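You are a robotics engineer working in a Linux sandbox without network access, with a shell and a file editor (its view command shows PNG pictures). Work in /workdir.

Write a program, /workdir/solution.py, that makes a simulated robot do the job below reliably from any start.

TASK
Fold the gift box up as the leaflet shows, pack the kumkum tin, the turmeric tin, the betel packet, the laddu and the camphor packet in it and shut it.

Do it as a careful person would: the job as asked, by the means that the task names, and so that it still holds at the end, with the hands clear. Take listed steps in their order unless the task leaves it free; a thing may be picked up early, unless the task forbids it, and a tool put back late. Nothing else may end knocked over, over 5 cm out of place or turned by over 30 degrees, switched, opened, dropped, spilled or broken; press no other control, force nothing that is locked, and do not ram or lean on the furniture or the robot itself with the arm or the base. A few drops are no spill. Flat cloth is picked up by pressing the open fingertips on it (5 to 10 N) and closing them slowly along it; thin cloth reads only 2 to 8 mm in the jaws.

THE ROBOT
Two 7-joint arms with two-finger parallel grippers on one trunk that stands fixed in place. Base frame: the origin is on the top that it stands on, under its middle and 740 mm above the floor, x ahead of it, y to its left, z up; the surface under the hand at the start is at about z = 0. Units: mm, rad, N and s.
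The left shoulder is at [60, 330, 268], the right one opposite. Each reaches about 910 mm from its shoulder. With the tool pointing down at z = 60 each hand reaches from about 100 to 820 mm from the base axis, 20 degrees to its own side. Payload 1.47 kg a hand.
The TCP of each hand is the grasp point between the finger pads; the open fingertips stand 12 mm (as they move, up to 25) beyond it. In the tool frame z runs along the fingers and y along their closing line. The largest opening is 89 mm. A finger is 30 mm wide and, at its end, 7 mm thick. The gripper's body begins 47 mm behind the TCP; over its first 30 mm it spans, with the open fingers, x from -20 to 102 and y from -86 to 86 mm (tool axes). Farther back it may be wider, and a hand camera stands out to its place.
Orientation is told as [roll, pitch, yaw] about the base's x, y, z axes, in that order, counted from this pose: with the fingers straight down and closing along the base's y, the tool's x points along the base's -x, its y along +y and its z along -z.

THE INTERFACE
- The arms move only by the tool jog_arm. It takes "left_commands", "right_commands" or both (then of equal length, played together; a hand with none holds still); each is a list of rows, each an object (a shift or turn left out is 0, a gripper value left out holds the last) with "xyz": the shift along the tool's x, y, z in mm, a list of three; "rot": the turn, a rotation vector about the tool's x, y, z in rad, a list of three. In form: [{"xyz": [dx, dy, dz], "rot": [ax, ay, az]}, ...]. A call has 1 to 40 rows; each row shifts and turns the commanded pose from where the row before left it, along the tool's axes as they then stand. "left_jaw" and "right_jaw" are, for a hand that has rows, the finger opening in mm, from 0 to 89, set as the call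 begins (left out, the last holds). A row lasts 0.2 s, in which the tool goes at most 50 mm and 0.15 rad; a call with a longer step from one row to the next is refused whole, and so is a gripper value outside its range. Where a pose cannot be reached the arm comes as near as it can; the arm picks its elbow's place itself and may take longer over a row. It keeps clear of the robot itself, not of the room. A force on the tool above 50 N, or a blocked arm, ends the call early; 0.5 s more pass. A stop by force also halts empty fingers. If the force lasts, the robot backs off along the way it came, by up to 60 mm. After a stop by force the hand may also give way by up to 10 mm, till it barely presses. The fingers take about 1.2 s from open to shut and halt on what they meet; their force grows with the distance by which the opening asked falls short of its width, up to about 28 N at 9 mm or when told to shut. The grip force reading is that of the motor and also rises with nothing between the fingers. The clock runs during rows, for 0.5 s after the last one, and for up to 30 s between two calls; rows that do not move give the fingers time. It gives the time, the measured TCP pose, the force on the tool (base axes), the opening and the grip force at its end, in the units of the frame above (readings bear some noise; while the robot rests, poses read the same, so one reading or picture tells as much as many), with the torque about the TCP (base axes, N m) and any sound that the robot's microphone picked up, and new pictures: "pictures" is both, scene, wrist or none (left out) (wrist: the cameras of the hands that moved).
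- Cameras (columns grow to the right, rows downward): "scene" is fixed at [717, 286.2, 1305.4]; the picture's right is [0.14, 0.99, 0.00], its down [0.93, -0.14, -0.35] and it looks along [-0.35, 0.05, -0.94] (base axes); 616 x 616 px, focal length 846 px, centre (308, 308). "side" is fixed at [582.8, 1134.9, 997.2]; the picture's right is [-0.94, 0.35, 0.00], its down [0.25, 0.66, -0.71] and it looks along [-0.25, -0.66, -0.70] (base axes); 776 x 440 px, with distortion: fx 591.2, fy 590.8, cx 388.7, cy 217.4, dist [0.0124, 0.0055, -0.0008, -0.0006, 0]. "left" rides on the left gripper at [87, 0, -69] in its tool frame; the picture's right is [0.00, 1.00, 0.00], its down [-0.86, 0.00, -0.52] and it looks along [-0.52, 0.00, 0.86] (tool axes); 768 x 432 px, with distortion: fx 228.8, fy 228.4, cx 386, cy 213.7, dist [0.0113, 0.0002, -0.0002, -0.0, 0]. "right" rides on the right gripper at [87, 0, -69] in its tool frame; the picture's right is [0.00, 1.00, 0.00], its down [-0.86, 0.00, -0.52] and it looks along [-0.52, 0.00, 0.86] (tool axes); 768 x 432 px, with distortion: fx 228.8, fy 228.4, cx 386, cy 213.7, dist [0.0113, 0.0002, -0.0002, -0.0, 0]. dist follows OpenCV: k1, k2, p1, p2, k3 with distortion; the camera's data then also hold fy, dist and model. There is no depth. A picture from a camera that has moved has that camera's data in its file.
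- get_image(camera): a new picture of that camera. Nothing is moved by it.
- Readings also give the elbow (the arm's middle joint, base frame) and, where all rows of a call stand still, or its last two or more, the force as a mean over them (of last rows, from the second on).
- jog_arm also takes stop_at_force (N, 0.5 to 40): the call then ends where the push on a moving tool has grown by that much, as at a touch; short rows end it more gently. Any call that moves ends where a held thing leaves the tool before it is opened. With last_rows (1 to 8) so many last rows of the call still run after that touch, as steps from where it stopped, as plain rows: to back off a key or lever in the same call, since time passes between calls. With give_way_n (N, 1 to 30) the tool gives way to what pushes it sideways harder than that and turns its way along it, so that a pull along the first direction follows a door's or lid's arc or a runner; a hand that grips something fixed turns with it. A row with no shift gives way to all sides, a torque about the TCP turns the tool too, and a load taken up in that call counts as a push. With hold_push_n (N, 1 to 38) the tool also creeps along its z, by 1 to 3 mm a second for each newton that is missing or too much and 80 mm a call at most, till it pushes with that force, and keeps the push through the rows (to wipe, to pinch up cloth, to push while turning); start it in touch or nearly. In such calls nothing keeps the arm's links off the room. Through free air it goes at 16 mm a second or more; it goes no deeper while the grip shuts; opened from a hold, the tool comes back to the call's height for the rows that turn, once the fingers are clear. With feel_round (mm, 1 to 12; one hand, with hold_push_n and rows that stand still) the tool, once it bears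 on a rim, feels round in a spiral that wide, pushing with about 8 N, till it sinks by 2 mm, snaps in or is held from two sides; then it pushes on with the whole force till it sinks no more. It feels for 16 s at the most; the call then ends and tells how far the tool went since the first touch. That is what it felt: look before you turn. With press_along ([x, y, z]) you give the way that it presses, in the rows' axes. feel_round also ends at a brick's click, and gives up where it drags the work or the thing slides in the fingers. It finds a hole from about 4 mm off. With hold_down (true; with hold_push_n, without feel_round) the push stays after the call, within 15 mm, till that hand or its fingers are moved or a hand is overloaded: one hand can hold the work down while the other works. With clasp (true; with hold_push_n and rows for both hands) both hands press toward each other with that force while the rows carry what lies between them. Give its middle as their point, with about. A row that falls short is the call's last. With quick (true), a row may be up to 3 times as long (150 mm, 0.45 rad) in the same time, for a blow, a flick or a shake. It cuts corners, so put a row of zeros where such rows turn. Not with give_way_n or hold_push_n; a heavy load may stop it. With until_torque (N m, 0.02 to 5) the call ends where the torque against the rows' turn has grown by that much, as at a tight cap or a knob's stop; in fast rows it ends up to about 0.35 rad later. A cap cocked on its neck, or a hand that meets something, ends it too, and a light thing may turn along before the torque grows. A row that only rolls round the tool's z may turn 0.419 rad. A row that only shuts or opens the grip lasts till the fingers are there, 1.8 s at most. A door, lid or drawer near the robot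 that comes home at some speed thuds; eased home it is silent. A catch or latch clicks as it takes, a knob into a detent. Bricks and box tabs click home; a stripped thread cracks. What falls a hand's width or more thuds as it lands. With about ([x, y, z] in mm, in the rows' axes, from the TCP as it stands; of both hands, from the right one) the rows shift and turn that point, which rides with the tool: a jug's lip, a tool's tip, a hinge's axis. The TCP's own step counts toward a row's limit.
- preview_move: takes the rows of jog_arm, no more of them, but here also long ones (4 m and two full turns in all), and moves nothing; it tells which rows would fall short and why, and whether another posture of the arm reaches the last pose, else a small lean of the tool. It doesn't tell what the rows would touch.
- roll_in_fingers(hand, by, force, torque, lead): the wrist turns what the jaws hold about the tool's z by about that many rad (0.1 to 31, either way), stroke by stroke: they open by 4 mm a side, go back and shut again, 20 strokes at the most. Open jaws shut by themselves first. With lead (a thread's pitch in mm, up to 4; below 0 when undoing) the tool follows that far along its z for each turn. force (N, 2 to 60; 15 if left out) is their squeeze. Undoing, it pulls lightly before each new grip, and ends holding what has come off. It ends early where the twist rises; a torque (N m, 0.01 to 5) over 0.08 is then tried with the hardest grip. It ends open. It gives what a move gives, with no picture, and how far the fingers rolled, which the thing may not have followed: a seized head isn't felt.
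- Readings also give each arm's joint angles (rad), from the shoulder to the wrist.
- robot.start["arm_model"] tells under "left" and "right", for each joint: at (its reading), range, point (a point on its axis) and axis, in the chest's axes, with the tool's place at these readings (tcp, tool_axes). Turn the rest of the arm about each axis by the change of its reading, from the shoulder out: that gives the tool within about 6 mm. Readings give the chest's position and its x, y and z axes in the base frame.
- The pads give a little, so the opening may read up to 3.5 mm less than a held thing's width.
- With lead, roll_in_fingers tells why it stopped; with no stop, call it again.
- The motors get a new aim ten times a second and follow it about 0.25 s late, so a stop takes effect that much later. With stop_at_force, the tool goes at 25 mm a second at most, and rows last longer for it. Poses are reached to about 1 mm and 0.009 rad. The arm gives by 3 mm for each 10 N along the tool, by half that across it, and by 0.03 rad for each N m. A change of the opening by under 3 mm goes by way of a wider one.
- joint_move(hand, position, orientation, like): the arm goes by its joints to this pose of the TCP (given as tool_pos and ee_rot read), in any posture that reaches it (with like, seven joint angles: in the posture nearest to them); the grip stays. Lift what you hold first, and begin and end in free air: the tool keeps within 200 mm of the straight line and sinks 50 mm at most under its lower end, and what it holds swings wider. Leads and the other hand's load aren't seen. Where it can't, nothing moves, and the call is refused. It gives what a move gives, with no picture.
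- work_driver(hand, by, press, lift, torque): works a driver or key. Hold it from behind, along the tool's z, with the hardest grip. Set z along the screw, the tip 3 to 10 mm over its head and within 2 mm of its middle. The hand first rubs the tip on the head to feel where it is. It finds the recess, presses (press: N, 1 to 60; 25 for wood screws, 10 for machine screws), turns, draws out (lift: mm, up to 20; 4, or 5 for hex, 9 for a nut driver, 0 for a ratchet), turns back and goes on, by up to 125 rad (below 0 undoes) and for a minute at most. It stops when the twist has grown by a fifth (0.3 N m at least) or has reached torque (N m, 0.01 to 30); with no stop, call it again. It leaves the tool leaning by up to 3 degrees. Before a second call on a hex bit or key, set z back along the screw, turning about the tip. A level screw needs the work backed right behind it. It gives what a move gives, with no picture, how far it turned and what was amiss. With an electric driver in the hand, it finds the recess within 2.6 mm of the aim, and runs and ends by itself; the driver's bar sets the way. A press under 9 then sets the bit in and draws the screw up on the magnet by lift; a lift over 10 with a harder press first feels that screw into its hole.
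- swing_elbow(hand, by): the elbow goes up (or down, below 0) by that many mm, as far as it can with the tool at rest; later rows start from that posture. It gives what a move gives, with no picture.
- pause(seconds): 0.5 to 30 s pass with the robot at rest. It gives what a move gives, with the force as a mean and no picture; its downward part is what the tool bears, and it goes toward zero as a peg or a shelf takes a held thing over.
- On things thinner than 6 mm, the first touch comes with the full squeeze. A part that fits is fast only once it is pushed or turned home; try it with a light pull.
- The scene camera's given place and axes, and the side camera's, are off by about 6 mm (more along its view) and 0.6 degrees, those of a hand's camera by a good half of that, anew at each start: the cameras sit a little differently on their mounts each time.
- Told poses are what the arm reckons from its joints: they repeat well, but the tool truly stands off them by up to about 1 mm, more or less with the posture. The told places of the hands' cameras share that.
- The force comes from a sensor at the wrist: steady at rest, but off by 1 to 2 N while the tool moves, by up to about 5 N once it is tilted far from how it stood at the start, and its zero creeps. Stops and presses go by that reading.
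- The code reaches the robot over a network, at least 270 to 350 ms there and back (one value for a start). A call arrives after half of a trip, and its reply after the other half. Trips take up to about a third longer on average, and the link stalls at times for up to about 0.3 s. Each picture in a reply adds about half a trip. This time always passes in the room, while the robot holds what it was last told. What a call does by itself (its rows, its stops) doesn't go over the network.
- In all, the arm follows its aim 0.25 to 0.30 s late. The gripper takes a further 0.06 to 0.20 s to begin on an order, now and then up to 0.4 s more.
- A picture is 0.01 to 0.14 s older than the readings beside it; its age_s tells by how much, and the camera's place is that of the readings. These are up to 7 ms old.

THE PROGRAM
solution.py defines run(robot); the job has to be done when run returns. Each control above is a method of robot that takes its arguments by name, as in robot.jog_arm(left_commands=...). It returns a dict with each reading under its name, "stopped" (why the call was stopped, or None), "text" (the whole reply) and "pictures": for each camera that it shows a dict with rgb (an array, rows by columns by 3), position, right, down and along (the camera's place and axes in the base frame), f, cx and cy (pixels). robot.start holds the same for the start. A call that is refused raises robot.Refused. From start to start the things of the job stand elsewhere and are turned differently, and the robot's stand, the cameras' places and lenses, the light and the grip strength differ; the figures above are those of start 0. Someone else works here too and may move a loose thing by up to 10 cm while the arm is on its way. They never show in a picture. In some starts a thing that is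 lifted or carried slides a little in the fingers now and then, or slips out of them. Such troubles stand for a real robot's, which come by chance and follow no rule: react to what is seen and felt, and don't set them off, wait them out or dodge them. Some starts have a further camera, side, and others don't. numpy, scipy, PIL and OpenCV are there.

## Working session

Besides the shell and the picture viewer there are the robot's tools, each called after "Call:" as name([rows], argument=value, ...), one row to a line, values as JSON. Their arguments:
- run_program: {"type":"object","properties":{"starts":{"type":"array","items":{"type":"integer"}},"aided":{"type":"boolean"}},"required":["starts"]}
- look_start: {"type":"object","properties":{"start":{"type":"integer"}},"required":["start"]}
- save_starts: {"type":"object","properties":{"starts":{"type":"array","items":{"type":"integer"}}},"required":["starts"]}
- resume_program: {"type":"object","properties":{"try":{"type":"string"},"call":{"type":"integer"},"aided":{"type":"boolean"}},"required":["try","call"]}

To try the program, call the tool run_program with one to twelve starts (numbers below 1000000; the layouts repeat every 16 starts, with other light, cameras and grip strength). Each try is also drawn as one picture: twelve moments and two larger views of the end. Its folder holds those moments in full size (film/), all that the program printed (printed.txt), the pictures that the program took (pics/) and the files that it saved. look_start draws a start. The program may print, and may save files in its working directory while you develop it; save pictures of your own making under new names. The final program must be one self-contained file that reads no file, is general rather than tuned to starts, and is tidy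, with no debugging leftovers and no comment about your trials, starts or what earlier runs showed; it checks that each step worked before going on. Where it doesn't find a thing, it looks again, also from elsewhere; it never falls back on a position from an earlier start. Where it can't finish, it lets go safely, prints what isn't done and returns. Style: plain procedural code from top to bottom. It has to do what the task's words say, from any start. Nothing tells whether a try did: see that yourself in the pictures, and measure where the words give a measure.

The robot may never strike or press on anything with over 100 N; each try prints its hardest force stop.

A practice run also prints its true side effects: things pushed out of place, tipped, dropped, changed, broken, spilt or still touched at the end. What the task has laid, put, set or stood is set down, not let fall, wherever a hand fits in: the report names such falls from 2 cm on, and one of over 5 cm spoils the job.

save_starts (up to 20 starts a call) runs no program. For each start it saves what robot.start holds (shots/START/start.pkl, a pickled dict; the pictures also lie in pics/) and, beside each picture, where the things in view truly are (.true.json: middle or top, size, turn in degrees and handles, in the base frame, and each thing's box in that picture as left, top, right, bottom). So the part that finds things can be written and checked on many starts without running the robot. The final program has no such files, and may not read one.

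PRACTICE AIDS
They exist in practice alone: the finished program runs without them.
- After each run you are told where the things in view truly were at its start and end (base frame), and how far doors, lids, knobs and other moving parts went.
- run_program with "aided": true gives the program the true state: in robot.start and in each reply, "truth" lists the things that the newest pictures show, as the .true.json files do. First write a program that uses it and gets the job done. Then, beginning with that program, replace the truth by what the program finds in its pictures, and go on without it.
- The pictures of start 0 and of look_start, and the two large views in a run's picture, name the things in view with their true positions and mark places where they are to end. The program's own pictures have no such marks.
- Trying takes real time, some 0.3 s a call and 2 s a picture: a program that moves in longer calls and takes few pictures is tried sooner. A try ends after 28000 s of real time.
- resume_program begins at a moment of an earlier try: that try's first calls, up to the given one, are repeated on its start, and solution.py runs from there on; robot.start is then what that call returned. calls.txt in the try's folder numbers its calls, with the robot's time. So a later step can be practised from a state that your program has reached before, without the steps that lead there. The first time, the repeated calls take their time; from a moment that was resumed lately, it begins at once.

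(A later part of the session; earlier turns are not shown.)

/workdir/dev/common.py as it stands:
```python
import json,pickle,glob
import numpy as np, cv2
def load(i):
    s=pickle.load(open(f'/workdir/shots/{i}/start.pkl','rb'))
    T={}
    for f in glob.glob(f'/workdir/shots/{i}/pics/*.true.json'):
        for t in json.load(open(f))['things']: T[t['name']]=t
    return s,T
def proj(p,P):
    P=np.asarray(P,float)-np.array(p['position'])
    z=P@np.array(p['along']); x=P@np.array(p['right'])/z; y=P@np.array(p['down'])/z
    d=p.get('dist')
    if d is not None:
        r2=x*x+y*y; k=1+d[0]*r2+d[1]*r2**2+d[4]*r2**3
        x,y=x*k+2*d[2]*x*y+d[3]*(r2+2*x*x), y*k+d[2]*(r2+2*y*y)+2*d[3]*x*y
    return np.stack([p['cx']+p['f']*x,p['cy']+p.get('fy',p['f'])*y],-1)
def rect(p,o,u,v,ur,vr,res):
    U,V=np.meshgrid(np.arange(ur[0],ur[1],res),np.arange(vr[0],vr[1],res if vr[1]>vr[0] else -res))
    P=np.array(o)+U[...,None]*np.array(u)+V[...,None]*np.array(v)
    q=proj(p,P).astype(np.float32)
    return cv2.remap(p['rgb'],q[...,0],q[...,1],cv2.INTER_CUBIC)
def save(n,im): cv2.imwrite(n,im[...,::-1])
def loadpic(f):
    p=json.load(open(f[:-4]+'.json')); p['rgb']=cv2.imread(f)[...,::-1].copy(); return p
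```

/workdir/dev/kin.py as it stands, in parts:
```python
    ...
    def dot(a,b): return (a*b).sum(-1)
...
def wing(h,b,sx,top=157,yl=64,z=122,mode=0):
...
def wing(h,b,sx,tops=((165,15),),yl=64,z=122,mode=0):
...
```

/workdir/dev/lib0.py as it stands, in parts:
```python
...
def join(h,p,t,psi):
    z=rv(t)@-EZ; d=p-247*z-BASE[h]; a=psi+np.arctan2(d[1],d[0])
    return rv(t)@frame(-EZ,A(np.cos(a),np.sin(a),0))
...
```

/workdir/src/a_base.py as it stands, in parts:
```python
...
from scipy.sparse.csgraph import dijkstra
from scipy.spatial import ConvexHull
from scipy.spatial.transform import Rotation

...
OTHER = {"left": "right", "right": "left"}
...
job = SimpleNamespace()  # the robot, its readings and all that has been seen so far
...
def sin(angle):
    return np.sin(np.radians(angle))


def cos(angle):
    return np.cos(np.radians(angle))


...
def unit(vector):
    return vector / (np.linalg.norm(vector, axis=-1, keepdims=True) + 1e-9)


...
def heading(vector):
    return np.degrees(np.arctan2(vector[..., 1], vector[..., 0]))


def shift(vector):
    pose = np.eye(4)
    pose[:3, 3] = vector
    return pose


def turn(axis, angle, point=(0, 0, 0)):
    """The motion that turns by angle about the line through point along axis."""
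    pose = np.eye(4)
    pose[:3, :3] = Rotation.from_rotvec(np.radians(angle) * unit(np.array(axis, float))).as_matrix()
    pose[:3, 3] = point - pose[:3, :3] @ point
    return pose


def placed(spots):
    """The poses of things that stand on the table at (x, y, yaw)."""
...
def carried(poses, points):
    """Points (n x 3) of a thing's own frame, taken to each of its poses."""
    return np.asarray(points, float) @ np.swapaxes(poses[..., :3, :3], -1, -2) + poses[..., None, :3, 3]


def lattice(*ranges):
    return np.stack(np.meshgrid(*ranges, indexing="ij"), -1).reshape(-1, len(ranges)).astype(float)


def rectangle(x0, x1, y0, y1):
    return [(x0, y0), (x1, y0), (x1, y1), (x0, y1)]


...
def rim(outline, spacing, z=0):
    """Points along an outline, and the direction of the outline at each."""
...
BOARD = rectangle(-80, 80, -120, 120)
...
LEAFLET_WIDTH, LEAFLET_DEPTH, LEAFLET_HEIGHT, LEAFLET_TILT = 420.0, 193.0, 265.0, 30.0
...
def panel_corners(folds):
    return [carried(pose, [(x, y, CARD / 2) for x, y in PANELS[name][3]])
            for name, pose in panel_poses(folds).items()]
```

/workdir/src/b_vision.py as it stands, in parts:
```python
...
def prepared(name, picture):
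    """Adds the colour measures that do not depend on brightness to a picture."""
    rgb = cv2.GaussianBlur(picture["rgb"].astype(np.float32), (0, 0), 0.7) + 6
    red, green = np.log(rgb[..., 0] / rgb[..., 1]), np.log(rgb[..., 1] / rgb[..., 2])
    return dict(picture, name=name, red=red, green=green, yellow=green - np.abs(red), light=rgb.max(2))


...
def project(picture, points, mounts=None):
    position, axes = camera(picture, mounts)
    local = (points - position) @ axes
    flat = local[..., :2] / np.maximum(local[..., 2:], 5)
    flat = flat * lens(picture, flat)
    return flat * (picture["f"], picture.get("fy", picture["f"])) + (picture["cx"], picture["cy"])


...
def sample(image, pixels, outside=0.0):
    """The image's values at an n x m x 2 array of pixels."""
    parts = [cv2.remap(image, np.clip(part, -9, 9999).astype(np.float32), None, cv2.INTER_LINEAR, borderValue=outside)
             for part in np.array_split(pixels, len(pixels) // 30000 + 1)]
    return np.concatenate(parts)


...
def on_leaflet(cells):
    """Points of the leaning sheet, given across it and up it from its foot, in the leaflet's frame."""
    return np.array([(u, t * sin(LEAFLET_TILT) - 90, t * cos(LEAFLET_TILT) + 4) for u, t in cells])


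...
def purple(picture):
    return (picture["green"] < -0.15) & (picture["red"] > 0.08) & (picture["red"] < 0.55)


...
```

View /tmp/m.png

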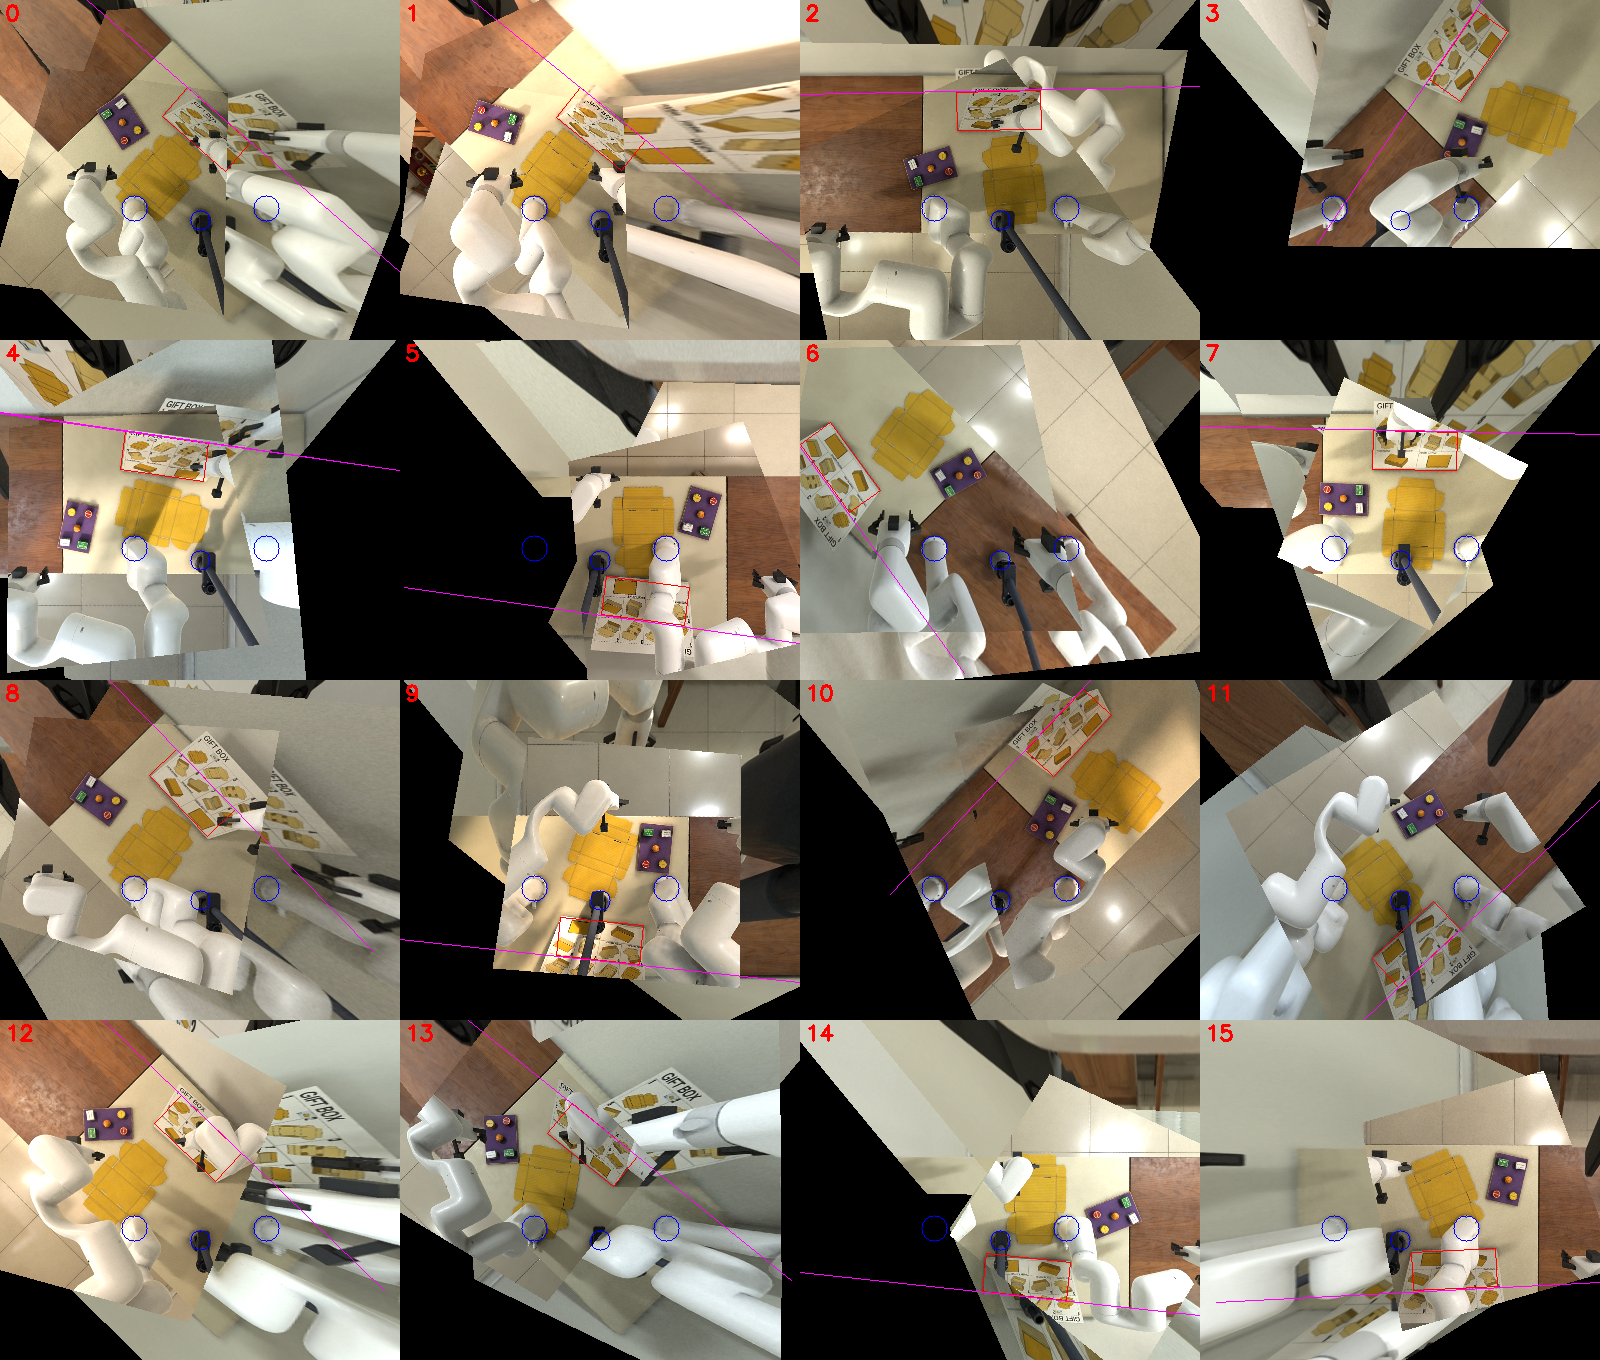

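```bash
cd /workdir; cat > src/c_arm.py <<'E'
# ---------------------------------------------------------------- the arms and the room

BASE = {"left": np.array([60.0, 330.0, 0.0]), "right": np.array([60.0, -330.0, 0.0])}
SIGN = {"left": 1, "right": -1}
SHOULDER_Z, UPPER_ARM, FOREARM, WRIST_OFFSET, HAND_LENGTH = 268.0, 297.7, 351.2, 76.0, 247.0
UPPER_ARM_BEND, FOREARM_BEND = 10.16, 12.75

# Balls that cover a hand (tool frame) and then its arm, from the wrist to the shoulder.
HAND_BALLS = np.array([(0, 0, 8), (0, 42, -55), (0, -42, -55), (82, 0, -72), (0, 0, -110), (0, 0, -180), (0, 0, -247)])
RADII = np.array([16, 32, 32, 25, 50, 50, 56, 55, 55, 62, 60, 70])


def fingertip(opening):
    """How far the fingertips stand beyond the TCP; they swing out as the jaws shut."""
    return np.sqrt(55 ** 2 - (opening / 2 - 8.9) ** 2) - 29.8


def aim(tip, facing, opening=0, lean=0, toward=(0, 0)):
    """The TCP's pose with the fingertips about tip, the camera on the facing side, the hand leaning toward a side."""
    along = unit(-cos(lean) * Z - sin(lean) * unit(np.array([*toward, 0.0])))
    facing = np.array([*facing, 0.0])
    facing = unit(facing - along * (facing @ along))
    pose = shift(tip - fingertip(opening) * along)
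    pose[:3, :3] = np.stack([facing, np.cross(along, facing), along], 1)
    return pose


def posture(hand, poses):
    """The elbow-up joint angles for TCP poses, the wrist's distance from the shoulder, and the arm's balls."""
    facing, along = poses[..., :3, 0], poses[..., :3, 2]
    shoulder = BASE[hand] + SHOULDER_Z * Z
    knuckle = poses[..., :3, 3] - HAND_LENGTH * along - shoulder
    offset = roll_axis = unit(knuckle * (1, 1, 0))
    for _ in range(5):
        offset = unit(offset + unit(roll_axis - dot(roll_axis, along)[..., None] * along))
        wrist = knuckle - WRIST_OFFSET * offset
        outward, span = unit(wrist * (1, 1, 0)), np.linalg.norm(wrist, axis=-1)
        rise = np.arcsin(wrist[..., 2] / span)
        upper = np.degrees(rise + np.arccos(np.clip((UPPER_ARM ** 2 + span ** 2 - FOREARM ** 2) / (2 * UPPER_ARM * span), -1, 1)))
        fore = np.degrees(rise - np.arccos(np.clip((FOREARM ** 2 + span ** 2 - UPPER_ARM ** 2) / (2 * FOREARM * span), -1, 1)))
        roll_axis = outward * cos(fore - FOREARM_BEND)[..., None] + Z * sin(fore - FOREARM_BEND)[..., None]

    def angle(a, b, axis):
        return np.degrees(np.arctan2(dot(np.cross(a, b), axis), dot(a, b)))

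    lift = 90 - upper - UPPER_ARM_BEND
    joints = np.stack([
        -SIGN[hand] * heading(outward), lift, 0 * lift, 90 - fore + FOREARM_BEND - lift,
        SIGN[hand] * angle(np.cross(Z, outward), np.cross(offset, along), -roll_axis),
        np.degrees(np.arctan2(dot(roll_axis, offset), dot(roll_axis, along))),
        SIGN[hand] * angle(offset, facing, -along)], -1)
    elbow = UPPER_ARM * (outward * cos(upper)[..., None] + Z * sin(upper)[..., None])
    arm = shoulder + np.stack([wrist, wrist - 170 * roll_axis, elbow, elbow / 2, 0 * elbow], -2)
    return joints, span, np.concatenate([carried(poses, HAND_BALLS), arm], -2)


def map_room(leaflet, board, box, free):
    """Notes the obstacles, where the table surely is, and where walls may be.

    The table spans all that stands on it. Walls may run behind the leaflet and square to that,
    but only beyond the things of the job, the robot and the free points.
    """
    job.leaflet, job.board = placed(leaflet), placed(board)
    sheet = rim(rectangle(-LEAFLET_WIDTH / 2, LEAFLET_WIDTH / 2, -LEAFLET_DEPTH / 2, LEAFLET_DEPTH / 2), 25)[0]
    job.leaflet_rim, job.board_rim = carried(job.leaflet, sheet), carried(job.board, rim(BOARD, 25)[0])
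    blank = carried(placed(box), rim(rectangle(-100, 100, -130, 230), 25)[0])
    feet = np.concatenate([base + rim(rectangle(-25, 25, -25, 25), 25)[0] for base in BASE.values()])
    job.table = ConvexHull(np.concatenate([job.leaflet_rim, job.board_rim, blank, feet])[:, :2]).equations
    bearings = leaflet[2] + np.add.outer([0, 90, 180], [-12, 0, 12]).ravel()
    job.wall_normals = np.stack([cos(bearings), sin(bearings), 0 * bearings])
    clear = ((job.leaflet_rim, 20), (job.board_rim, 150), (blank, 150), (list(BASE.values()), 175), (free, 60))
    job.walls = np.max([(np.array(points) @ job.wall_normals).max(0) + gap for points, gap in clear], 0)


def on_table(points):
    """How far inside the table the outermost of the points lies."""
    return -(points[..., :2] @ job.table[:, :2].T + job.table[:, 2]).max((-1, -2))


def leeway(hand, poses):
    """The least room, in mm, that the arm has at each pose: to the limits of its joints and to fixed things."""
    joints, span, balls = posture(hand, poses)
    limits = [640 - span, span - 125, 3 * (172 - np.abs(joints[..., 6])), 3 * (160 - np.abs(joints[..., 4])),
              3 * (joints[..., 5] + 10), 3 * (165 - joints[..., 5]), 3 * (150 - np.abs(joints[..., 0]))]
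    own = np.linalg.norm(balls[..., :6, :2] - BASE[hand][:2], axis=-1) - RADII[:6] - 72
    other = np.linalg.norm(balls[..., :2] - BASE[OTHER[hand]][:2], axis=-1) - 75
    pole = np.linalg.norm(balls[..., :2], axis=-1) - 62
    u, v, z = np.moveaxis((balls - job.leaflet[:3, 3]) @ job.leaflet[:3, :3], -1, 0)
    ahead = -(v + LEAFLET_DEPTH / 2) * cos(LEAFLET_TILT) + z * sin(LEAFLET_TILT)
    sheet = np.max([np.abs(u) - LEAFLET_WIDTH / 2, ahead, z - LEAFLET_HEIGHT], 0)
    walls = (job.walls - balls @ job.wall_normals).min(-1)
    return np.min(limits + [own.min(-1), (np.min([other, pole, sheet, walls], 0) - RADII).min(-1)], 0)


def gap_between(balls, other_balls, skip=0):
    """The least gap between two arms; the first skip balls of the one are not held against those of the other."""
    gaps = np.linalg.norm(balls[..., :, None, :] - other_balls[..., None, :, :], axis=-1) - RADII[:, None] - RADII
    gaps[..., :skip, :skip] = np.inf
    return gaps.min((-1, -2))


E
cat > src/d_plan.py <<'E'
# ---------------------------------------------------------------- where the box can be worked on

GRID = (np.arange(60, 800, 15.0), np.arange(-795, 800, 15.0), np.arange(-180, 180, 7.5))


def footprint(folds):
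    """Distances from the box's outline as seen from above, in 2 mm cells about its middle."""
    mask = np.zeros((500, 500), np.uint8)
    for panel in panel_corners(folds):
        cv2.fillPoly(mask, [np.int32(panel[:, :2] / 2 + 250.5)], 1)
    return 2 * (cv2.distanceTransform(1 - mask, cv2.DIST_L2, 5) - cv2.distanceTransform(mask, cv2.DIST_L2, 5))


def box_gaps(spots, shape):
    """At each spot, the box's gap to the tall things about it and its gap to the board."""
    poses = placed(spots)

    def gaps(points):
        local = (points[:, :2] - poses[:, None, :2, 3]) @ poses[:, :2, :2]
        return sample(shape, local / 2 + 250, 300.0)

    robot = gaps(np.array([*BASE.values(), (0, 0, 0)])) - (65, 65, 55)
    return np.minimum(robot.min(1), gaps(job.leaflet_rim).min(1)), gaps(job.board_rim).min(1)


def way(poses, rests=(), **choices):
    """One way to do a step: each hand's key poses (played together), and box points that need table under them."""
    return SimpleNamespace(poses={hand: np.array(keys) for hand, keys in poses.items()},
                           rests=[(x, y, 0) for x, y in [*rectangle(-70, 70, -55, 70), *rests]], **choices)


def way_leeway(choice, spots):
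    boxes = placed(spots)
    least = on_table(carried(boxes, choice.rests)) + 30
    for keys in zip(*choice.poses.values()):
        live = np.flatnonzero(least > -30)
        poses = {hand: boxes[live] @ key for hand, key in zip(choice.poses, keys)}
        rooms = [leeway(hand, pose) for hand, pose in poses.items()]
        if len(poses) == 2:
            rooms.append(gap_between(*[posture(hand, pose)[2] for hand, pose in poses.items()], skip=len(HAND_BALLS)))
        least[live] = np.min([least[live], *rooms], 0)
    return least


E
cat > /tmp/ways.py <<'E'
PM=(1,-1)
def side_ways(s):
    return [way({h:[aim((s*160,y,0),(0,v)),aim((s*110,y,110),(0,v)),aim((s*115,y,0),(0,v),80,15,(-s,0)),aim((s*120,y,40),(0,v),10,40,(-s,0)),aim((s*100,y,110),(0,v))]},rests=[(s*150,y)],hand=h,v=v,y=y) for h in HANDS for v in PM for y in (0,)]
def over_ways(s):
    return [way({h:[aim((s*101,0,110),(0,v)),aim((s*101,0,17),(0,v)),aim((s*88,0,12),(0,v),3,55,(-s,0))]},hand=h,v=v) for h in HANDS for v in PM]
def ear_ways(s,t):
    out=[]
    for h in HANDS:
        for v in PM:
            p=aim((s*101.6,t*97,27),(0,v)); out.append(way({h:[shift(Z*90)@p]+[turn(Z,s*t*a,(s*101.6,t*61,0))@p for a in (0,30,60,90,125,155)]},hand=h,v=v))
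    return out
def pitch_ways():
    return [way({h:[aim((s*101.6,-38,110),(0,1))]+[turn(X,a,(0,-64,0))@aim((s*101.6,-38,14),(0,1)) for a in (0,25,50)]},rests=[(-60,-140),(60,-140)],hand=h,s=s) for h in HANDS for s in PM]
def front_ways():
    out=[]
    for h in HANDS:
        for s in PM:
            work=[aim((s*60,-190,120),(s,0)),aim((s*60,-185,20),(s,0)),aim((s*60,-64,100),(s,0)),aim((s*60,-40,20),(s,0),0,12,(0,1)),aim((s*60,-45,25),(s,0),44,35,(0,-1))]
            out.append(way({h:work,OTHER[h]:[aim((-s*35,35,120),(0,1))]+[aim((-s*35,35,3),(0,1))]*4},hand=h,s=s))
    return out
def back_pitch_ways():
    return [way({h:[aim((s*50,-60,110),(s,0))]+[turn(-X,a,(0,64,0))@aim((s*50,-60,20),(s,0)) for a in (0,28,55)]},rests=[(-60,200),(60,200)],hand=h,s=s) for h in HANDS for s in PM]
def lid_ways():
    out=[]
    for h in HANDS:
        for s in PM:
            fa,fb=aim((-s*50,-60,20),(-s,0)),aim((s*50,-60,20),(s,0)); ga,gb=aim((-s*58,64,157),(-s,0)),aim((s*58,64,157),(s,0))
            P=[(fa,aim((s*58,260,25),(s,0))),(fa,aim((s*58,260,120),(s,0))),(fa,aim((s*58,10,190),(s,0))),
               (aim((-s*145,95,122),(-s,0),0,34,(0,-1)),gb),(aim((-s*80,50,122),(-s,0),0,34,(0,-1)),gb),(shift(Z*100)@ga,gb),
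               (ga,aim((s*138,95,122),(0,-1),0,19,(s*0.28,-0.17))),(ga,aim((s*75,45,122),(0,-1),0,19,(s*0.28,-0.17))),
               (aim((-s*58,215,70),(-s,0),0,48,(0,-1)),fb)]
            out.append(way({h:[p[0] for p in P],OTHER[h]:[p[1] for p in P]},hand=h,s=s))
    return out
def shut_ways():
    out=[]
    for h in HANDS:
        A_=aim((0,-80,35),(0,-1),0,22,(0,-1))
        P=[(A_,aim((0,220,95),(0,1),0,20,(0,1))),(A_,aim((0,220,200),(0,1),0,20,(0,1))),(A_,aim((0,75,105),(0,1),0,20,(0,1))),(aim((0,-65,70),(0,-1)),aim((0,32,75),(0,1),0,18,(0,1)))]
        out.append(way({h:[p[0] for p in P],OTHER[h]:[p[1] for p in P]},hand=h))
    return out
E
cat > /tmp/t3.py <<'E'
import sys,time,pickle
exec(''.join(open('src/%s.py'%n).read() for n in('a_base','b_vision','c_arm','d_plan'))+open('/tmp/ways.py').read())
np.set_printoptions(precision=0,suppress=True,linewidth=200)
M=pickle.load(open('dev/layouts.pkl','rb'))
flat=dict.fromkeys(HINGES,0.); up=dict(flat); up['side',1]=up['side',-1]=85
ears=dict(up,**{}); 
for s in PM:
    for t in PM: ears['ear',s,t]=85
tray=dict(ears); tray.update(front=90,top=90,inner=90); opened=dict(tray); opened.update(back=37,lid=8,flap=58); opened['wing',1]=opened['wing',-1]=95
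G=lattice(*GRID)
for i in map(int,sys.argv[1:]):
    m=M[i]; map_room(m['leaflet'],m['board'],m['box'],list(m['start'].values())); t=time.time()
    b=m['box'][None]; print(i,'gaps',np.ravel(box_gaps(b,footprint(flat))),'in place',[np.array([way_leeway(w,b)[0] for w in side_ways(s)]) for s in PM])
    g=G[on_table(G[:,None])>30]; txt=''
    for name,folds,ways in (('over',up,over_ways(1)),('pitch',ears,pitch_ways()),('front',ears,front_ways()),('bp',tray,back_pitch_ways()),('lid',tray,lid_ways()),('shut',opened,shut_ways())):
        a,c=box_gaps(g,footprint(folds)); ok=np.minimum(a,c)>8; sp=g[ok]
        L=np.array([way_leeway(w,sp) for w in ways]); best=L.max(0); k=best.argmax()
        txt+=' | %s %.0f n%d %s'%(name,best[k],(best>15).sum(),sp[k] if name in('front','lid','shut') else '')
    print('    ',ok.sum(),txt,'t%.0f'%(time.time()-t))
E
python3 /tmp/t3.py $(seq 0 15)
```

```text
0 gaps [-91.  51.] in place [array([-42., -42., -41., -41.]), array([-31., -31.,  -8.,  -8.])]
     3313  | over 44 n3  | pitch 63 n16  | front -27 n0 [210.  90. -22.] | bp 108 n349  | lid 26 n11 [360. 225. 128.] | shut 43 n144 [285. 255. 172.] t2
1 gaps [-107.   93.] in place [array([ 37.,  66., -20., -24.]), array([25., 52., 29., 29.])]
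     4996  | over 54 n106  | pitch 52 n299  | front 32 n16 [330. 240. 128.] | bp 112 n775  | lid 23 n6 [360. 240. 128.] | shut 67 n707 [ 315.  330. -180.] t2
2 gaps [-59. 129.] in place [array([-12., -12., -63., -63.]), array([  9., -31., -15., -31.])]
     8219  | over 78 n545  | pitch 66 n697  | front 30 n24 [ 300. -195. -142.] | bp 99 n1729  | lid 14 n0 [345.  15.  82.] | shut 93 n503 [330. -90.   0.] t4
3 gaps [77.  2.] in place [array([-502., -502.,   -2.,   -2.]), array([-290., -290.,   82.,   82.])]
     34517  | over 152 n7762  | pitch 110 n6535  | front 53 n796 [375. -45.  82.] | bp 109 n6765  | lid 44 n187 [435. -90.  82.] | shut 77 n700 [ 315.    0. -180.] t17
4 gaps [-31.  92.] in place [array([-357., -357.,  -81.,  -81.]), array([ 2.,  2., -5.,  2.])]
     9308  | over 56 n474  | pitch 56 n880  | front 37 n49 [ 285.  -90. -120.] | bp 100 n1485  | lid -3 n0 [285. 120. 158.] | shut 65 n608 [270.   0.  -8.] t3
5 gaps [-77.  31.] in place [array([ 16.,  16., -10.,  -5.]), array([-45.,  -9., -54., -54.])]
     6216  | over 39 n123  | pitch 46 n149  | front 21 n9 [ 240. -135. -142.] | bp 53 n200  | lid 10 n0 [ 225.  -60. -158.] | shut 34 n90 [ 270. -285.    8.] t3
6 gaps [59. 22.] in place [array([105.,  89., -76., -76.]), array([  41.,   33., -395., -395.])]
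     23479  | over 105 n2442  | pitch 105 n3761  | front 26 n7 [315. -15.  60.] | bp 105 n2979  | lid 22 n12 [ 300.   15. -150.] | shut 48 n149 [ 270.    0. -128.] t9
7 gaps [-95.  79.] in place [array([ -24.,  -24., -172., -172.]), array([ -5., -37.,   4., -37.])]
     6631  | over 68 n245  | pitch 64 n317  | front 24 n6 [ 300. -240. -150.] | bp 104 n1300  | lid 2 n0 [360. -30.  82.] | shut 76 n283 [315. -45.  -8.] t3
8 gaps [-84.  92.] in place [array([-41., -41., -21., -27.]), array([-28., -28., -55., -55.])]
     8508  | over 71 n242  | pitch 58 n537  | front 52 n57 [330. 195. 112.] | bp 119 n1564  | lid 34 n56 [375. 225. 120.] | shut 70 n1044 [ 315.  315. -180.] t3
9 gaps [-66.   9.] in place [array([27., 31., 31., 31.]), array([26., 39., -1., -1.])]
     6770  | over 75 n661  | pitch 78 n418  | front 32 n27 [345. -45.  82.] | bp 71 n557  | lid 24 n28 [300.   0. -30.] | shut 61 n498 [300. -45.  -8.] t4
10 gaps [41. 31.] in place [array([-479., -479.,   19.,   19.]), array([-196., -196.,   83.,   83.])]
     28197  | over 148 n5524  | pitch 99 n4365  | front 53 n370 [345.   0.  90.] | bp 104 n4878  | lid 31 n7 [360. -15.  98.] | shut 45 n131 [ 315.   30. -120.] t9
11 gaps [-149.   80.] in place [array([-114., -114.,  -46.,  -53.]), array([ 12.,  36., -28., -28.])]
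     3342  | over 54 n51  | pitch 66 n211  | front 11 n0 [270.  90. -60.] | bp 67 n117  | lid -26 n0 [315.  75.  22.] | shut 29 n15 [270.  90. -45.] t2
12 gaps [-41.   6.] in place [array([-106., -106.,  -36.,  -80.]), array([  35.,   35., -184., -184.])]
     12324  | over 118 n724  | pitch 72 n1817  | front 48 n70 [345. 240. 120.] | bp 117 n2874  | lid 34 n54 [375. 225. 120.] | shut 71 n1626 [ 315.  315. -180.] t5
13 gaps [-95.   4.] in place [array([ 28.,  65., -82., -82.]), array([41., 53.,  5.,  5.])]
     4352  | over 54 n71  | pitch 50 n188  | front 29 n4 [255. 150. -38.] | bp 105 n557  | lid 16 n1 [360. 255. 128.] | shut 63 n551 [ 300.  330. -180.] t2
14 gaps [-44. 108.] in place [array([ 57.,  57., -23.,  57.]), array([ 14.,  26., -23.,  -5.])]
     12173  | over 74 n1747  | pitch 69 n1360  | front 37 n220 [ 285. -135. -128.] | bp 85 n1487  | lid 22 n27 [285. -90. -82.] | shut 53 n774 [ 285. -135. -180.] t7
15 gaps [-116.   42.] in place [array([51., 51., 34., 57.]), array([-21., -21.,  24.,  42.])]
     10124  | over 64 n1001  | pitch 57 n765  | front 36 n99 [ 285. -195. -135.] | bp 90 n1010  | lid 17 n4 [ 330. -240.  -82.] | shut 64 n592 [ 300. -360.   -8.] t5
```

```bash
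cd /workdir; cat > /tmp/t4.py <<'E'
import sys,time,pickle
src=''.join(open('src/%s.py'%n).read() for n in('a_base','b_vision','c_arm','d_plan'))+open('/tmp/ways.py').read()
V={'base':[], 'j7':[('3 * (172 - np.abs(joints[..., 6]))','999+0*span')], 'pole':[('axis=-1) - 62','axis=-1) - 30')], 'walls':[('(job.walls - balls','(job.walls+300 - balls')],'arms':[('return gaps.min((-1, -2))','return gaps.min((-1, -2))+60')],'span':[('span - 125','span - 80')],'own':[('RADII[:6] - 72','RADII[:6] - 42'),('axis=-1) - 75','axis=-1) - 45')],'table':[('choice.rests)) + 30','choice.rests)) + 130')],'under':[('(65, 65, 55)','(-265, -265, -255)')],'sheet':[('z - LEAFLET_HEIGHT], 0)','z - LEAFLET_HEIGHT], 0)+30')]}
M=pickle.load(open('dev/layouts.pkl','rb'))
for i in map(int,sys.argv[1:]):
  out={'front':'','lid':''}
  for vn,reps in V.items():
    s_=src
    for a,b in reps: assert a in s_,a; s_=s_.replace(a,b)
    exec(s_)
    flat=dict.fromkeys(HINGES,0.); up=dict(flat); up['side',1]=up['side',-1]=85; ears=dict(up)
    for s in PM:
        for t in PM: ears['ear',s,t]=85
    tray=dict(ears); tray.update(front=90,top=90,inner=90)
    G=lattice(*GRID); m=M[i]; map_room(m['leaflet'],m['board'],m['box'],list(m['start'].values())); g=G[on_table(G[:,None])>(30 if vn!='table' else -40)]
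    for name,folds,ways in (('front',ears,front_ways()),('lid',tray,lid_ways())):
        a,c=box_gaps(g,footprint(folds)); ok=np.minimum(a,c)>8; sp=g[ok]
        best=np.array([way_leeway(w,sp) for w in ways]).max(0); out[name]+=' %s %.0f/%d'%(vn,best.max(),(best>15).sum())
  for n in out: print(i,n,out[n])
E
timeout 560 python3 /tmp/t4.py 0 4 7 11 5
```

```text
0 front  base -27/0 j7 -27/0 pole -9/0 walls 9/0 arms 20/4 span -4/0 own -27/0 table -27/0 under 33/73 sheet -27/0
0 lid  base 26/11 j7 26/11 pole 26/16 walls 26/11 arms 29/11 span 26/12 own 29/32 table 26/11 under 26/11 sheet 30/12
4 front  base 37/49 j7 37/87 pole 41/55 walls 38/114 arms 51/478 span 37/75 own 37/49 table 44/245 under 39/141 sheet 37/53
4 lid  base -3/0 j7 -3/0 pole 6/0 walls 15/1 arms 16/1 span -1/0 own 9/0 table 6/0 under 8/0 sheet -3/0
7 front  base 24/6 j7 24/6 pole 24/6 walls 24/12 arms 50/153 span 26/14 own 24/6 table 33/23 under 30/121 sheet 24/6
7 lid  base 2/0 j7 2/0 pole 12/0 walls 23/4 arms 17/4 span 2/0 own 2/0 table 2/0 under 2/0 sheet 2/0
11 front  base 11/0 j7 11/0 pole 11/0 walls 38/34 arms 34/20 span 11/0 own 11/0 table 47/94 under 22/7 sheet 11/0
11 lid  base -26/0 j7 -26/0 pole -16/0 walls 10/0 arms 15/1 span -26/0 own -22/0 table 7/0 under -25/0 sheet -26/0
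5 front  base 21/9 j7 21/9 pole 22/12 walls 25/16 arms 29/45 span 34/19 own 21/9 table 53/569 under 36/175 sheet 21/9
5 lid  base 10/0 j7 12/0 pole 14/0 walls 10/0 arms 17/2 span 13/0 own 10/0 table 33/112 under 10/0 sheet 10/0
```

```bash
cd /workdir; cat >> src/b_vision.py <<'E'
def find_room_bearing(picture, leaflet):
    """The direction of the table's edges and the walls: that of the long straight lines, near the leaflet's own."""
    cells = lattice(range(-700, 701, 4), range(-1000, 301, 4), [0]).reshape(351, -1, 3)
    plain = cv2.erode(np.uint8((picture["yellow"] < 0.33) & ~purple(picture)), np.ones((9, 9)))
    sheet = on_leaflet(rectangle(-230, 230, -20, 320))
    cv2.fillPoly(plain, [np.int32(np.clip(project(picture, carried(placed(leaflet), sheet)), -9999, 9999))], 0)
    scores = {}
    for yaw in leaflet[2] + np.arange(-15, 16):
        pixels = project(picture, carried(placed([*leaflet[:2], yaw]), cells))
        shade = np.log(sample(picture["light"], pixels, 1.0))
        valid = cv2.erode(sample(np.float32(plain), pixels), np.ones((5, 5))) > 0.99
        lines = [(np.clip(np.gradient(shade, axis=axis), -0.04, 0.04) * valid).sum(1 - axis) for axis in (0, 1)]
        scores[yaw] = sum((np.diff(line) ** 2).sum() for line in lines)
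    return max(scores, key=scores.get)


E
cat > /tmp/t5.py <<'E'
import sys,time,pickle; sys.path.insert(0,'dev')
from common import load,save
exec(open('src/a_base.py').read()+open('src/b_vision.py').read())
M=pickle.load(open('dev/layouts.pkl','rb')); job.mounts=np.zeros(18)
for j in range(32):
    s,T=load(j); l=M[j%16]['leaflet']; t=time.time(); a=find_room_bearing(prepared('scene',s['pictures']['scene']),l); print(j,a,'%.0f'%((a+22.5)%45-22.5),end='; ')
    M[j%16]['bearing']=np.round(a/45)*45
print(time.time()-t); pickle.dump(M,open('dev/layouts.pkl','wb'))
ims=[]
for j in (2,18,4,20,0,16,15,11):
    s,T=load(j); p=prepared('scene',s['pictures']['scene']); G=lattice(np.arange(1100,-900,-5),np.arange(1000,-1000,-5),[-740]).reshape(400,400,3)
    im=sample(p['rgb'],project(p,G)); im[::40,::2]=(255,0,0); im[::2,::40]=(255,0,0); im[220,::1]=(0,0,255); im[:,200]=(0,0,255); ims.append(im)
save('/tmp/m.png',np.vstack([np.hstack(ims[:4]),np.hstack(ims[4:])]))
E
python3 /tmp/t5.py
```

```text
0 225.0 0; 1 224.0 -1; 2 269.0 -1; 3 315.0 0; 4 270.0 0; 5 90.0 0; 6 45.0 0; 7 270.0 0; 8 225.0 0; 9 89.0 -1; 10 315.0 0; 11 135.0 0; 12 226.0 1; 13 225.0 0; 14 90.0 0; 15 90.0 0; 16 225.0 0; 17 225.0 0; 18 270.0 0; 19 315.0 0; 20 270.0 0; 21 90.0 0; 22 46.0 1; 23 270.0 0; 24 225.0 0; 25 90.0 0; 26 315.0 0; 27 135.0 0; 28 225.0 0; 29 225.0 0; 30 90.0 0; 31 91.0 1; 0.4414331912994385
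```

View /tmp/m.png

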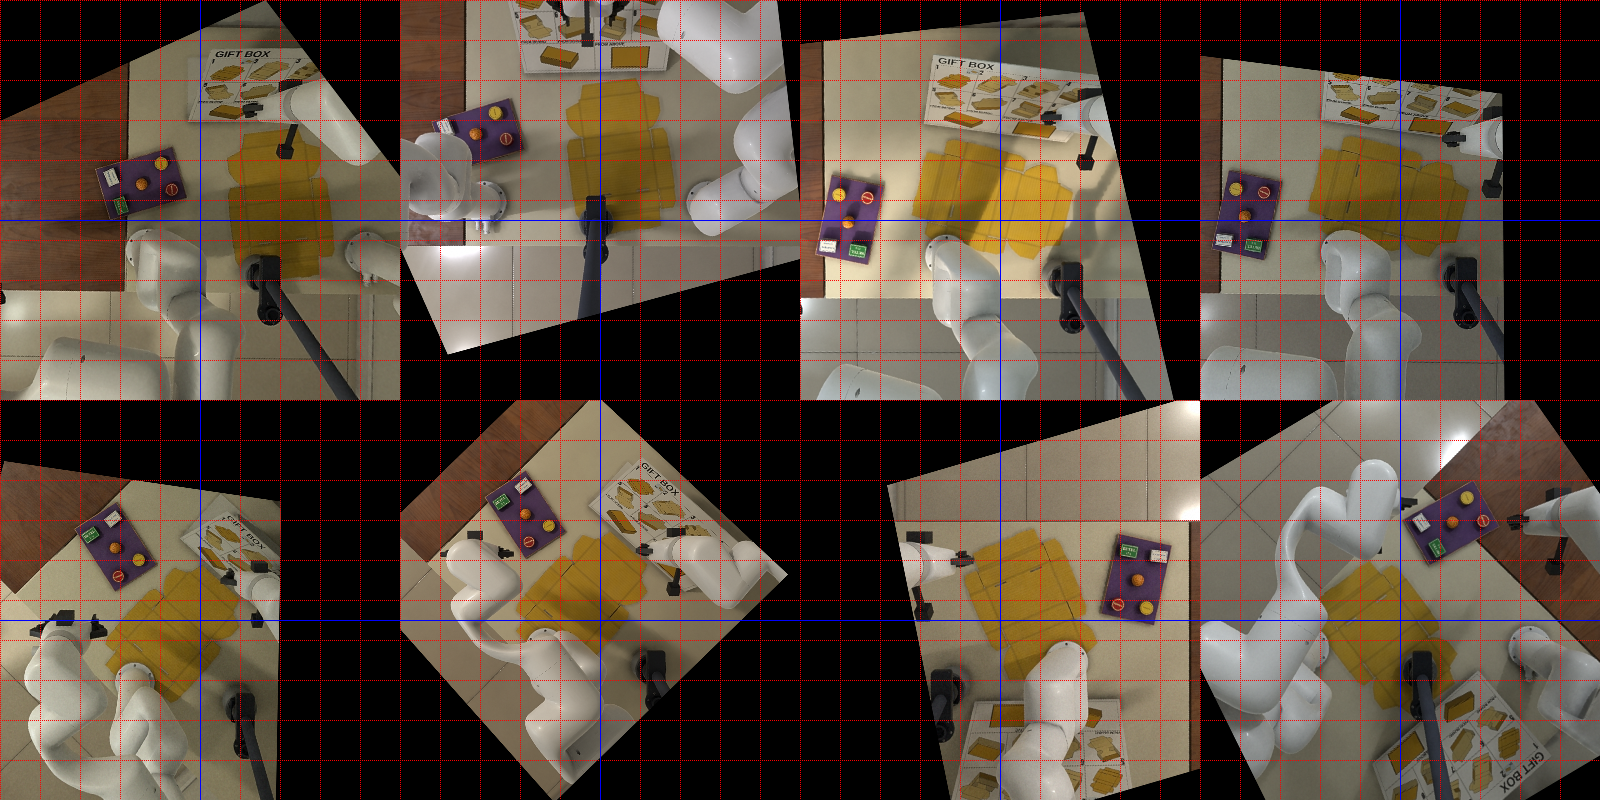

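```bash
cd /workdir; python3 - <<'E'
s=open('src/c_arm.py').read()
a=s.index('def map_room'); b=s.index('def leeway')
s=s[:a]+'''def map_room(leaflet, bearing, board, box):
    """Notes the obstacles, where the table surely is, and where walls may be.

    The table spans all that stands on it. Walls may run behind the leaflet and along the table's ends,
    but only some way beyond the robot and the things of the job.
    """
    job.leaflet, job.board = placed(leaflet), placed(board)
    sheet = rim(rectangle(-LEAFLET_WIDTH / 2, LEAFLET_WIDTH / 2, -LEAFLET_DEPTH / 2, LEAFLET_DEPTH / 2), 25)[0]
    job.leaflet_rim, job.board_rim = carried(job.leaflet, sheet), carried(job.board, rim(BOARD, 25)[0])
    blank = carried(placed(box), rim(rectangle(-90, 90, -140, 240), 25)[0])
    bearings = bearing + np.array([0, 90, 180, 270])
    job.room_axes = np.stack([cos(bearings), sin(bearings), 0 * bearings])
    extents = [(np.array(points) @ job.room_axes).max(0) for points in (job.leaflet_rim, job.board_rim, blank, list(BASE.values()))]
    job.table = np.max(np.array(extents) + [[0], [0], [0], [30]], 0)
    job.walls = np.max(np.array(extents) + [[40] * 4, [200] * 4, [200] * 4, [230, 185, 230, 2000]], 0)


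def on_table(points):
    """How far inside the table the outermost of the points lies."""
    return (job.table - points @ job.room_axes).min((-1, -2))


'''+s[b:]
s=s.replace("balls @ job.wall_normals","balls @ job.room_axes").replace("RADII = np.array([16, 32, 32, 25, 50, 50, 56, 55, 55, 62, 60, 70])","RADII = np.array([16, 32, 32, 25, 46, 46, 50, 48, 48, 58, 56, 66])")
open('src/c_arm.py','w').write(s)
s=open('src/a_base.py').read().replace("from scipy.spatial import ConvexHull\n",""); open('src/a_base.py','w').write(s)
s=open('/tmp/ways.py').read()
s=s.replace("""            out.append(way({h:work,OTHER[h]:[aim((-s*35,35,120),(0,1))]+[aim((-s*35,35,3),(0,1))]*4},hand=h,s=s))""","""            for pt,cam in (((-s*35,35),(0,1)),((-s*55,22),(-s,0))): out.append(way({h:work,OTHER[h]:[aim((*pt,120),cam)]+[aim((*pt,3),cam)]*4},hand=h,s=s))""")
s=s.replace("""            P=[(fa,aim((s*58,260,25)""","""            def wing(s,m): return [aim((s*145,95,122),(s,0),0,34,(0,-1)),aim((s*80,50,122),(s,0),0,34,(0,-1))] if m else [aim((s*138,95,122),(0,-1),0,19,(s*0.28,-0.17)),aim((s*75,45,122),(0,-1),0,19,(s*0.28,-0.17))]
            for m1,m2 in ((0,0),(0,1),(1,0),(1,1)):
              P=[(fa,aim((s*58,260,25)""").replace("(aim((-s*145,95,122),(-s,0),0,34,(0,-1)),gb),(aim((-s*80,50,122),(-s,0),0,34,(0,-1)),gb),","*[(p,gb) for p in wing(-s,m1)],").replace("(ga,aim((s*138,95,122),(0,-1),0,19,(s*0.28,-0.17))),(ga,aim((s*75,45,122),(0,-1),0,19,(s*0.28,-0.17))),","*[(ga,p) for p in wing(s,m2)],").replace("""fb)]
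            out.append""","""fb)]
              out.append""")
open('/tmp/ways.py','w').write(s)
for f in('/tmp/t3.py','/tmp/t4.py'):
    s=open(f).read().replace("map_room(m['leaflet'],m['board'],m['box'],list(m['start'].values()))","map_room(m['leaflet'],m['bearing'],m['board'],m['box'])"); open(f,'w').write(s)
E
python3 /tmp/t3.py 0 1 2 4 5 7 8 9 11 12 13 14 15 6
```

```text
0 gaps [-91.  51.] in place [array([-42., -42., -34., -34.]), array([-31., -31.,  -8.,  -8.])]
     7497  | over 47 n72  | pitch 63 n77  | front 3 n0 [210.  75. -22.] | bp 108 n390  | lid 29 n12 [360. 225. 128.] | shut 59 n214 [300. 225. 172.] t4
1 gaps [-107.   93.] in place [array([ 37.,  66., -20., -24.]), array([25., 52., 36., 36.])]
     10943  | over 54 n145  | pitch 83 n945  | front 32 n19 [330. 240. 128.] | bp 112 n837  | lid 23 n6 [360. 240. 128.] | shut 72 n814 [ 315.  345. -180.] t6
2 gaps [-59. 129.] in place [array([-12., -12., -54., -54.]), array([ 16., -31.,  -8., -31.])]
     13384  | over 78 n773  | pitch 67 n1176  | front 49 n369 [ 300. -240. -128.] | bp 112 n2221  | lid 24 n3 [ 330. -135.   60.] | shut 93 n1103 [330. -90.   0.] t8
4 gaps [-31.  92.] in place [array([-357., -357.,  -75.,  -75.]), array([ 2.,  2., -5.,  2.])]
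     26835  | over 87 n3666  | pitch 91 n3858  | front 65 n1450 [ 345. -165.   82.] | bp 100 n4622  | lid 35 n94 [ 390. -240.   68.] | shut 76 n1940 [ 300. -180.    8.] t19
5 gaps [-77.  31.] in place [array([ 22.,  22., -10.,  -5.]), array([-45.,  -9., -54., -54.])]
     17419  | over 89 n3301  | pitch 80 n2662  | front 48 n831 [ 240. -105. -135.] | bp 91 n3149  | lid 38 n237 [225.   0. -90.] | shut 56 n1564 [ 255.    0. -172.] t25
7 gaps [-95.  79.] in place [array([-19., -19., -87., -87.]), array([  2., -37.,  11., -37.])]
     8890  | over 69 n293  | pitch 65 n506  | front 36 n100 [ 225.  -45. -158.] | bp 111 n1511  | lid 23 n4 [ 330. -135.   60.] | shut 94 n778 [ 330.   75. -180.] t6
8 gaps [-84.  92.] in place [array([-41., -41., -14., -27.]), array([-28., -28., -55., -55.])]
     12165  | over 71 n259  | pitch 62 n716  | front 62 n83 [345. 210. 112.] | bp 119 n1672  | lid 36 n65 [375. 225. 120.] | shut 75 n1232 [ 315.  330. -180.] t7
9 gaps [-66.   9.] in place [array([27., 92., 41., 41.]), array([26., 46., 20., 20.])]
     13912  | over 107 n3667  | pitch 91 n2469  | front 62 n1374 [330. 120.  90.] | bp 108 n3524  | lid 41 n376 [330. 120. -90.] | shut 75 n2278 [300.  90.   0.] t21
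11 gaps [-149.   80.] in place [array([-114., -114.,  -39.,  -53.]), array([ 12.,  36., -21., -21.])]
     6134  | over 58 n111  | pitch 76 n443  | front 32 n26 [255. 105. -52.] | bp 73 n238  | lid -1 n0 [285. 105. -22.] | shut 44 n152 [ 285. -270. -180.] t4
12 gaps [-41.   6.] in place [array([-106., -106., -102.,  -80.]), array([  35.,   35., -184., -184.])]
     17784  | over 118 n1365  | pitch 78 n2540  | front 57 n94 [360. 225. 120.] | bp 121 n3569  | lid 36 n64 [375. 225. 120.] | shut 76 n1877 [ 330.  330. -180.] t10
13 gaps [-95.   4.] in place [array([ 28.,  65., -82., -82.]), array([41., 53.,  5.,  5.])]
     7346  | over 54 n77  | pitch 50 n283  | front 29 n5 [255. 150. -38.] | bp 110 n622  | lid 16 n1 [360. 255. 128.] | shut 63 n645 [ 300.  330. -180.] t4
14 gaps [-44. 108.] in place [array([ 61.,  61., -23.,  57.]), array([ 14.,  26., -23.,  -5.])]
     24765  | over 105 n6299  | pitch 87 n5110  | front 54 n2035 [300. 105.  82.] | bp 103 n5760  | lid 38 n525 [225.   0. -90.] | shut 67 n3476 [285. -15.  -8.] t48
15 gaps [-116.   42.] in place [array([55., 55., 34., 57.]), array([-21., -21.,  24.,  42.])]
     27786  | over 114 n9471  | pitch 93 n6620  | front 70 n3416 [ 330. -135.   82.] | bp 116 n8888  | lid 41 n930 [ 330. -120.  -90.] | shut 81 n4945 [315. -60.   0.] t51
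6 gaps [59. 22.] in place [array([114.,  89., -76., -76.]), array([  41.,   33., -395., -395.])]
     30305  | over 130 n2830  | pitch 112 n6086  | front 43 n295 [ 255.  -90. -128.] | bp 124 n3550  | lid 36 n75 [ 270.   75. -142.] | shut 62 n340 [ 300.   15. -172.] t20
```

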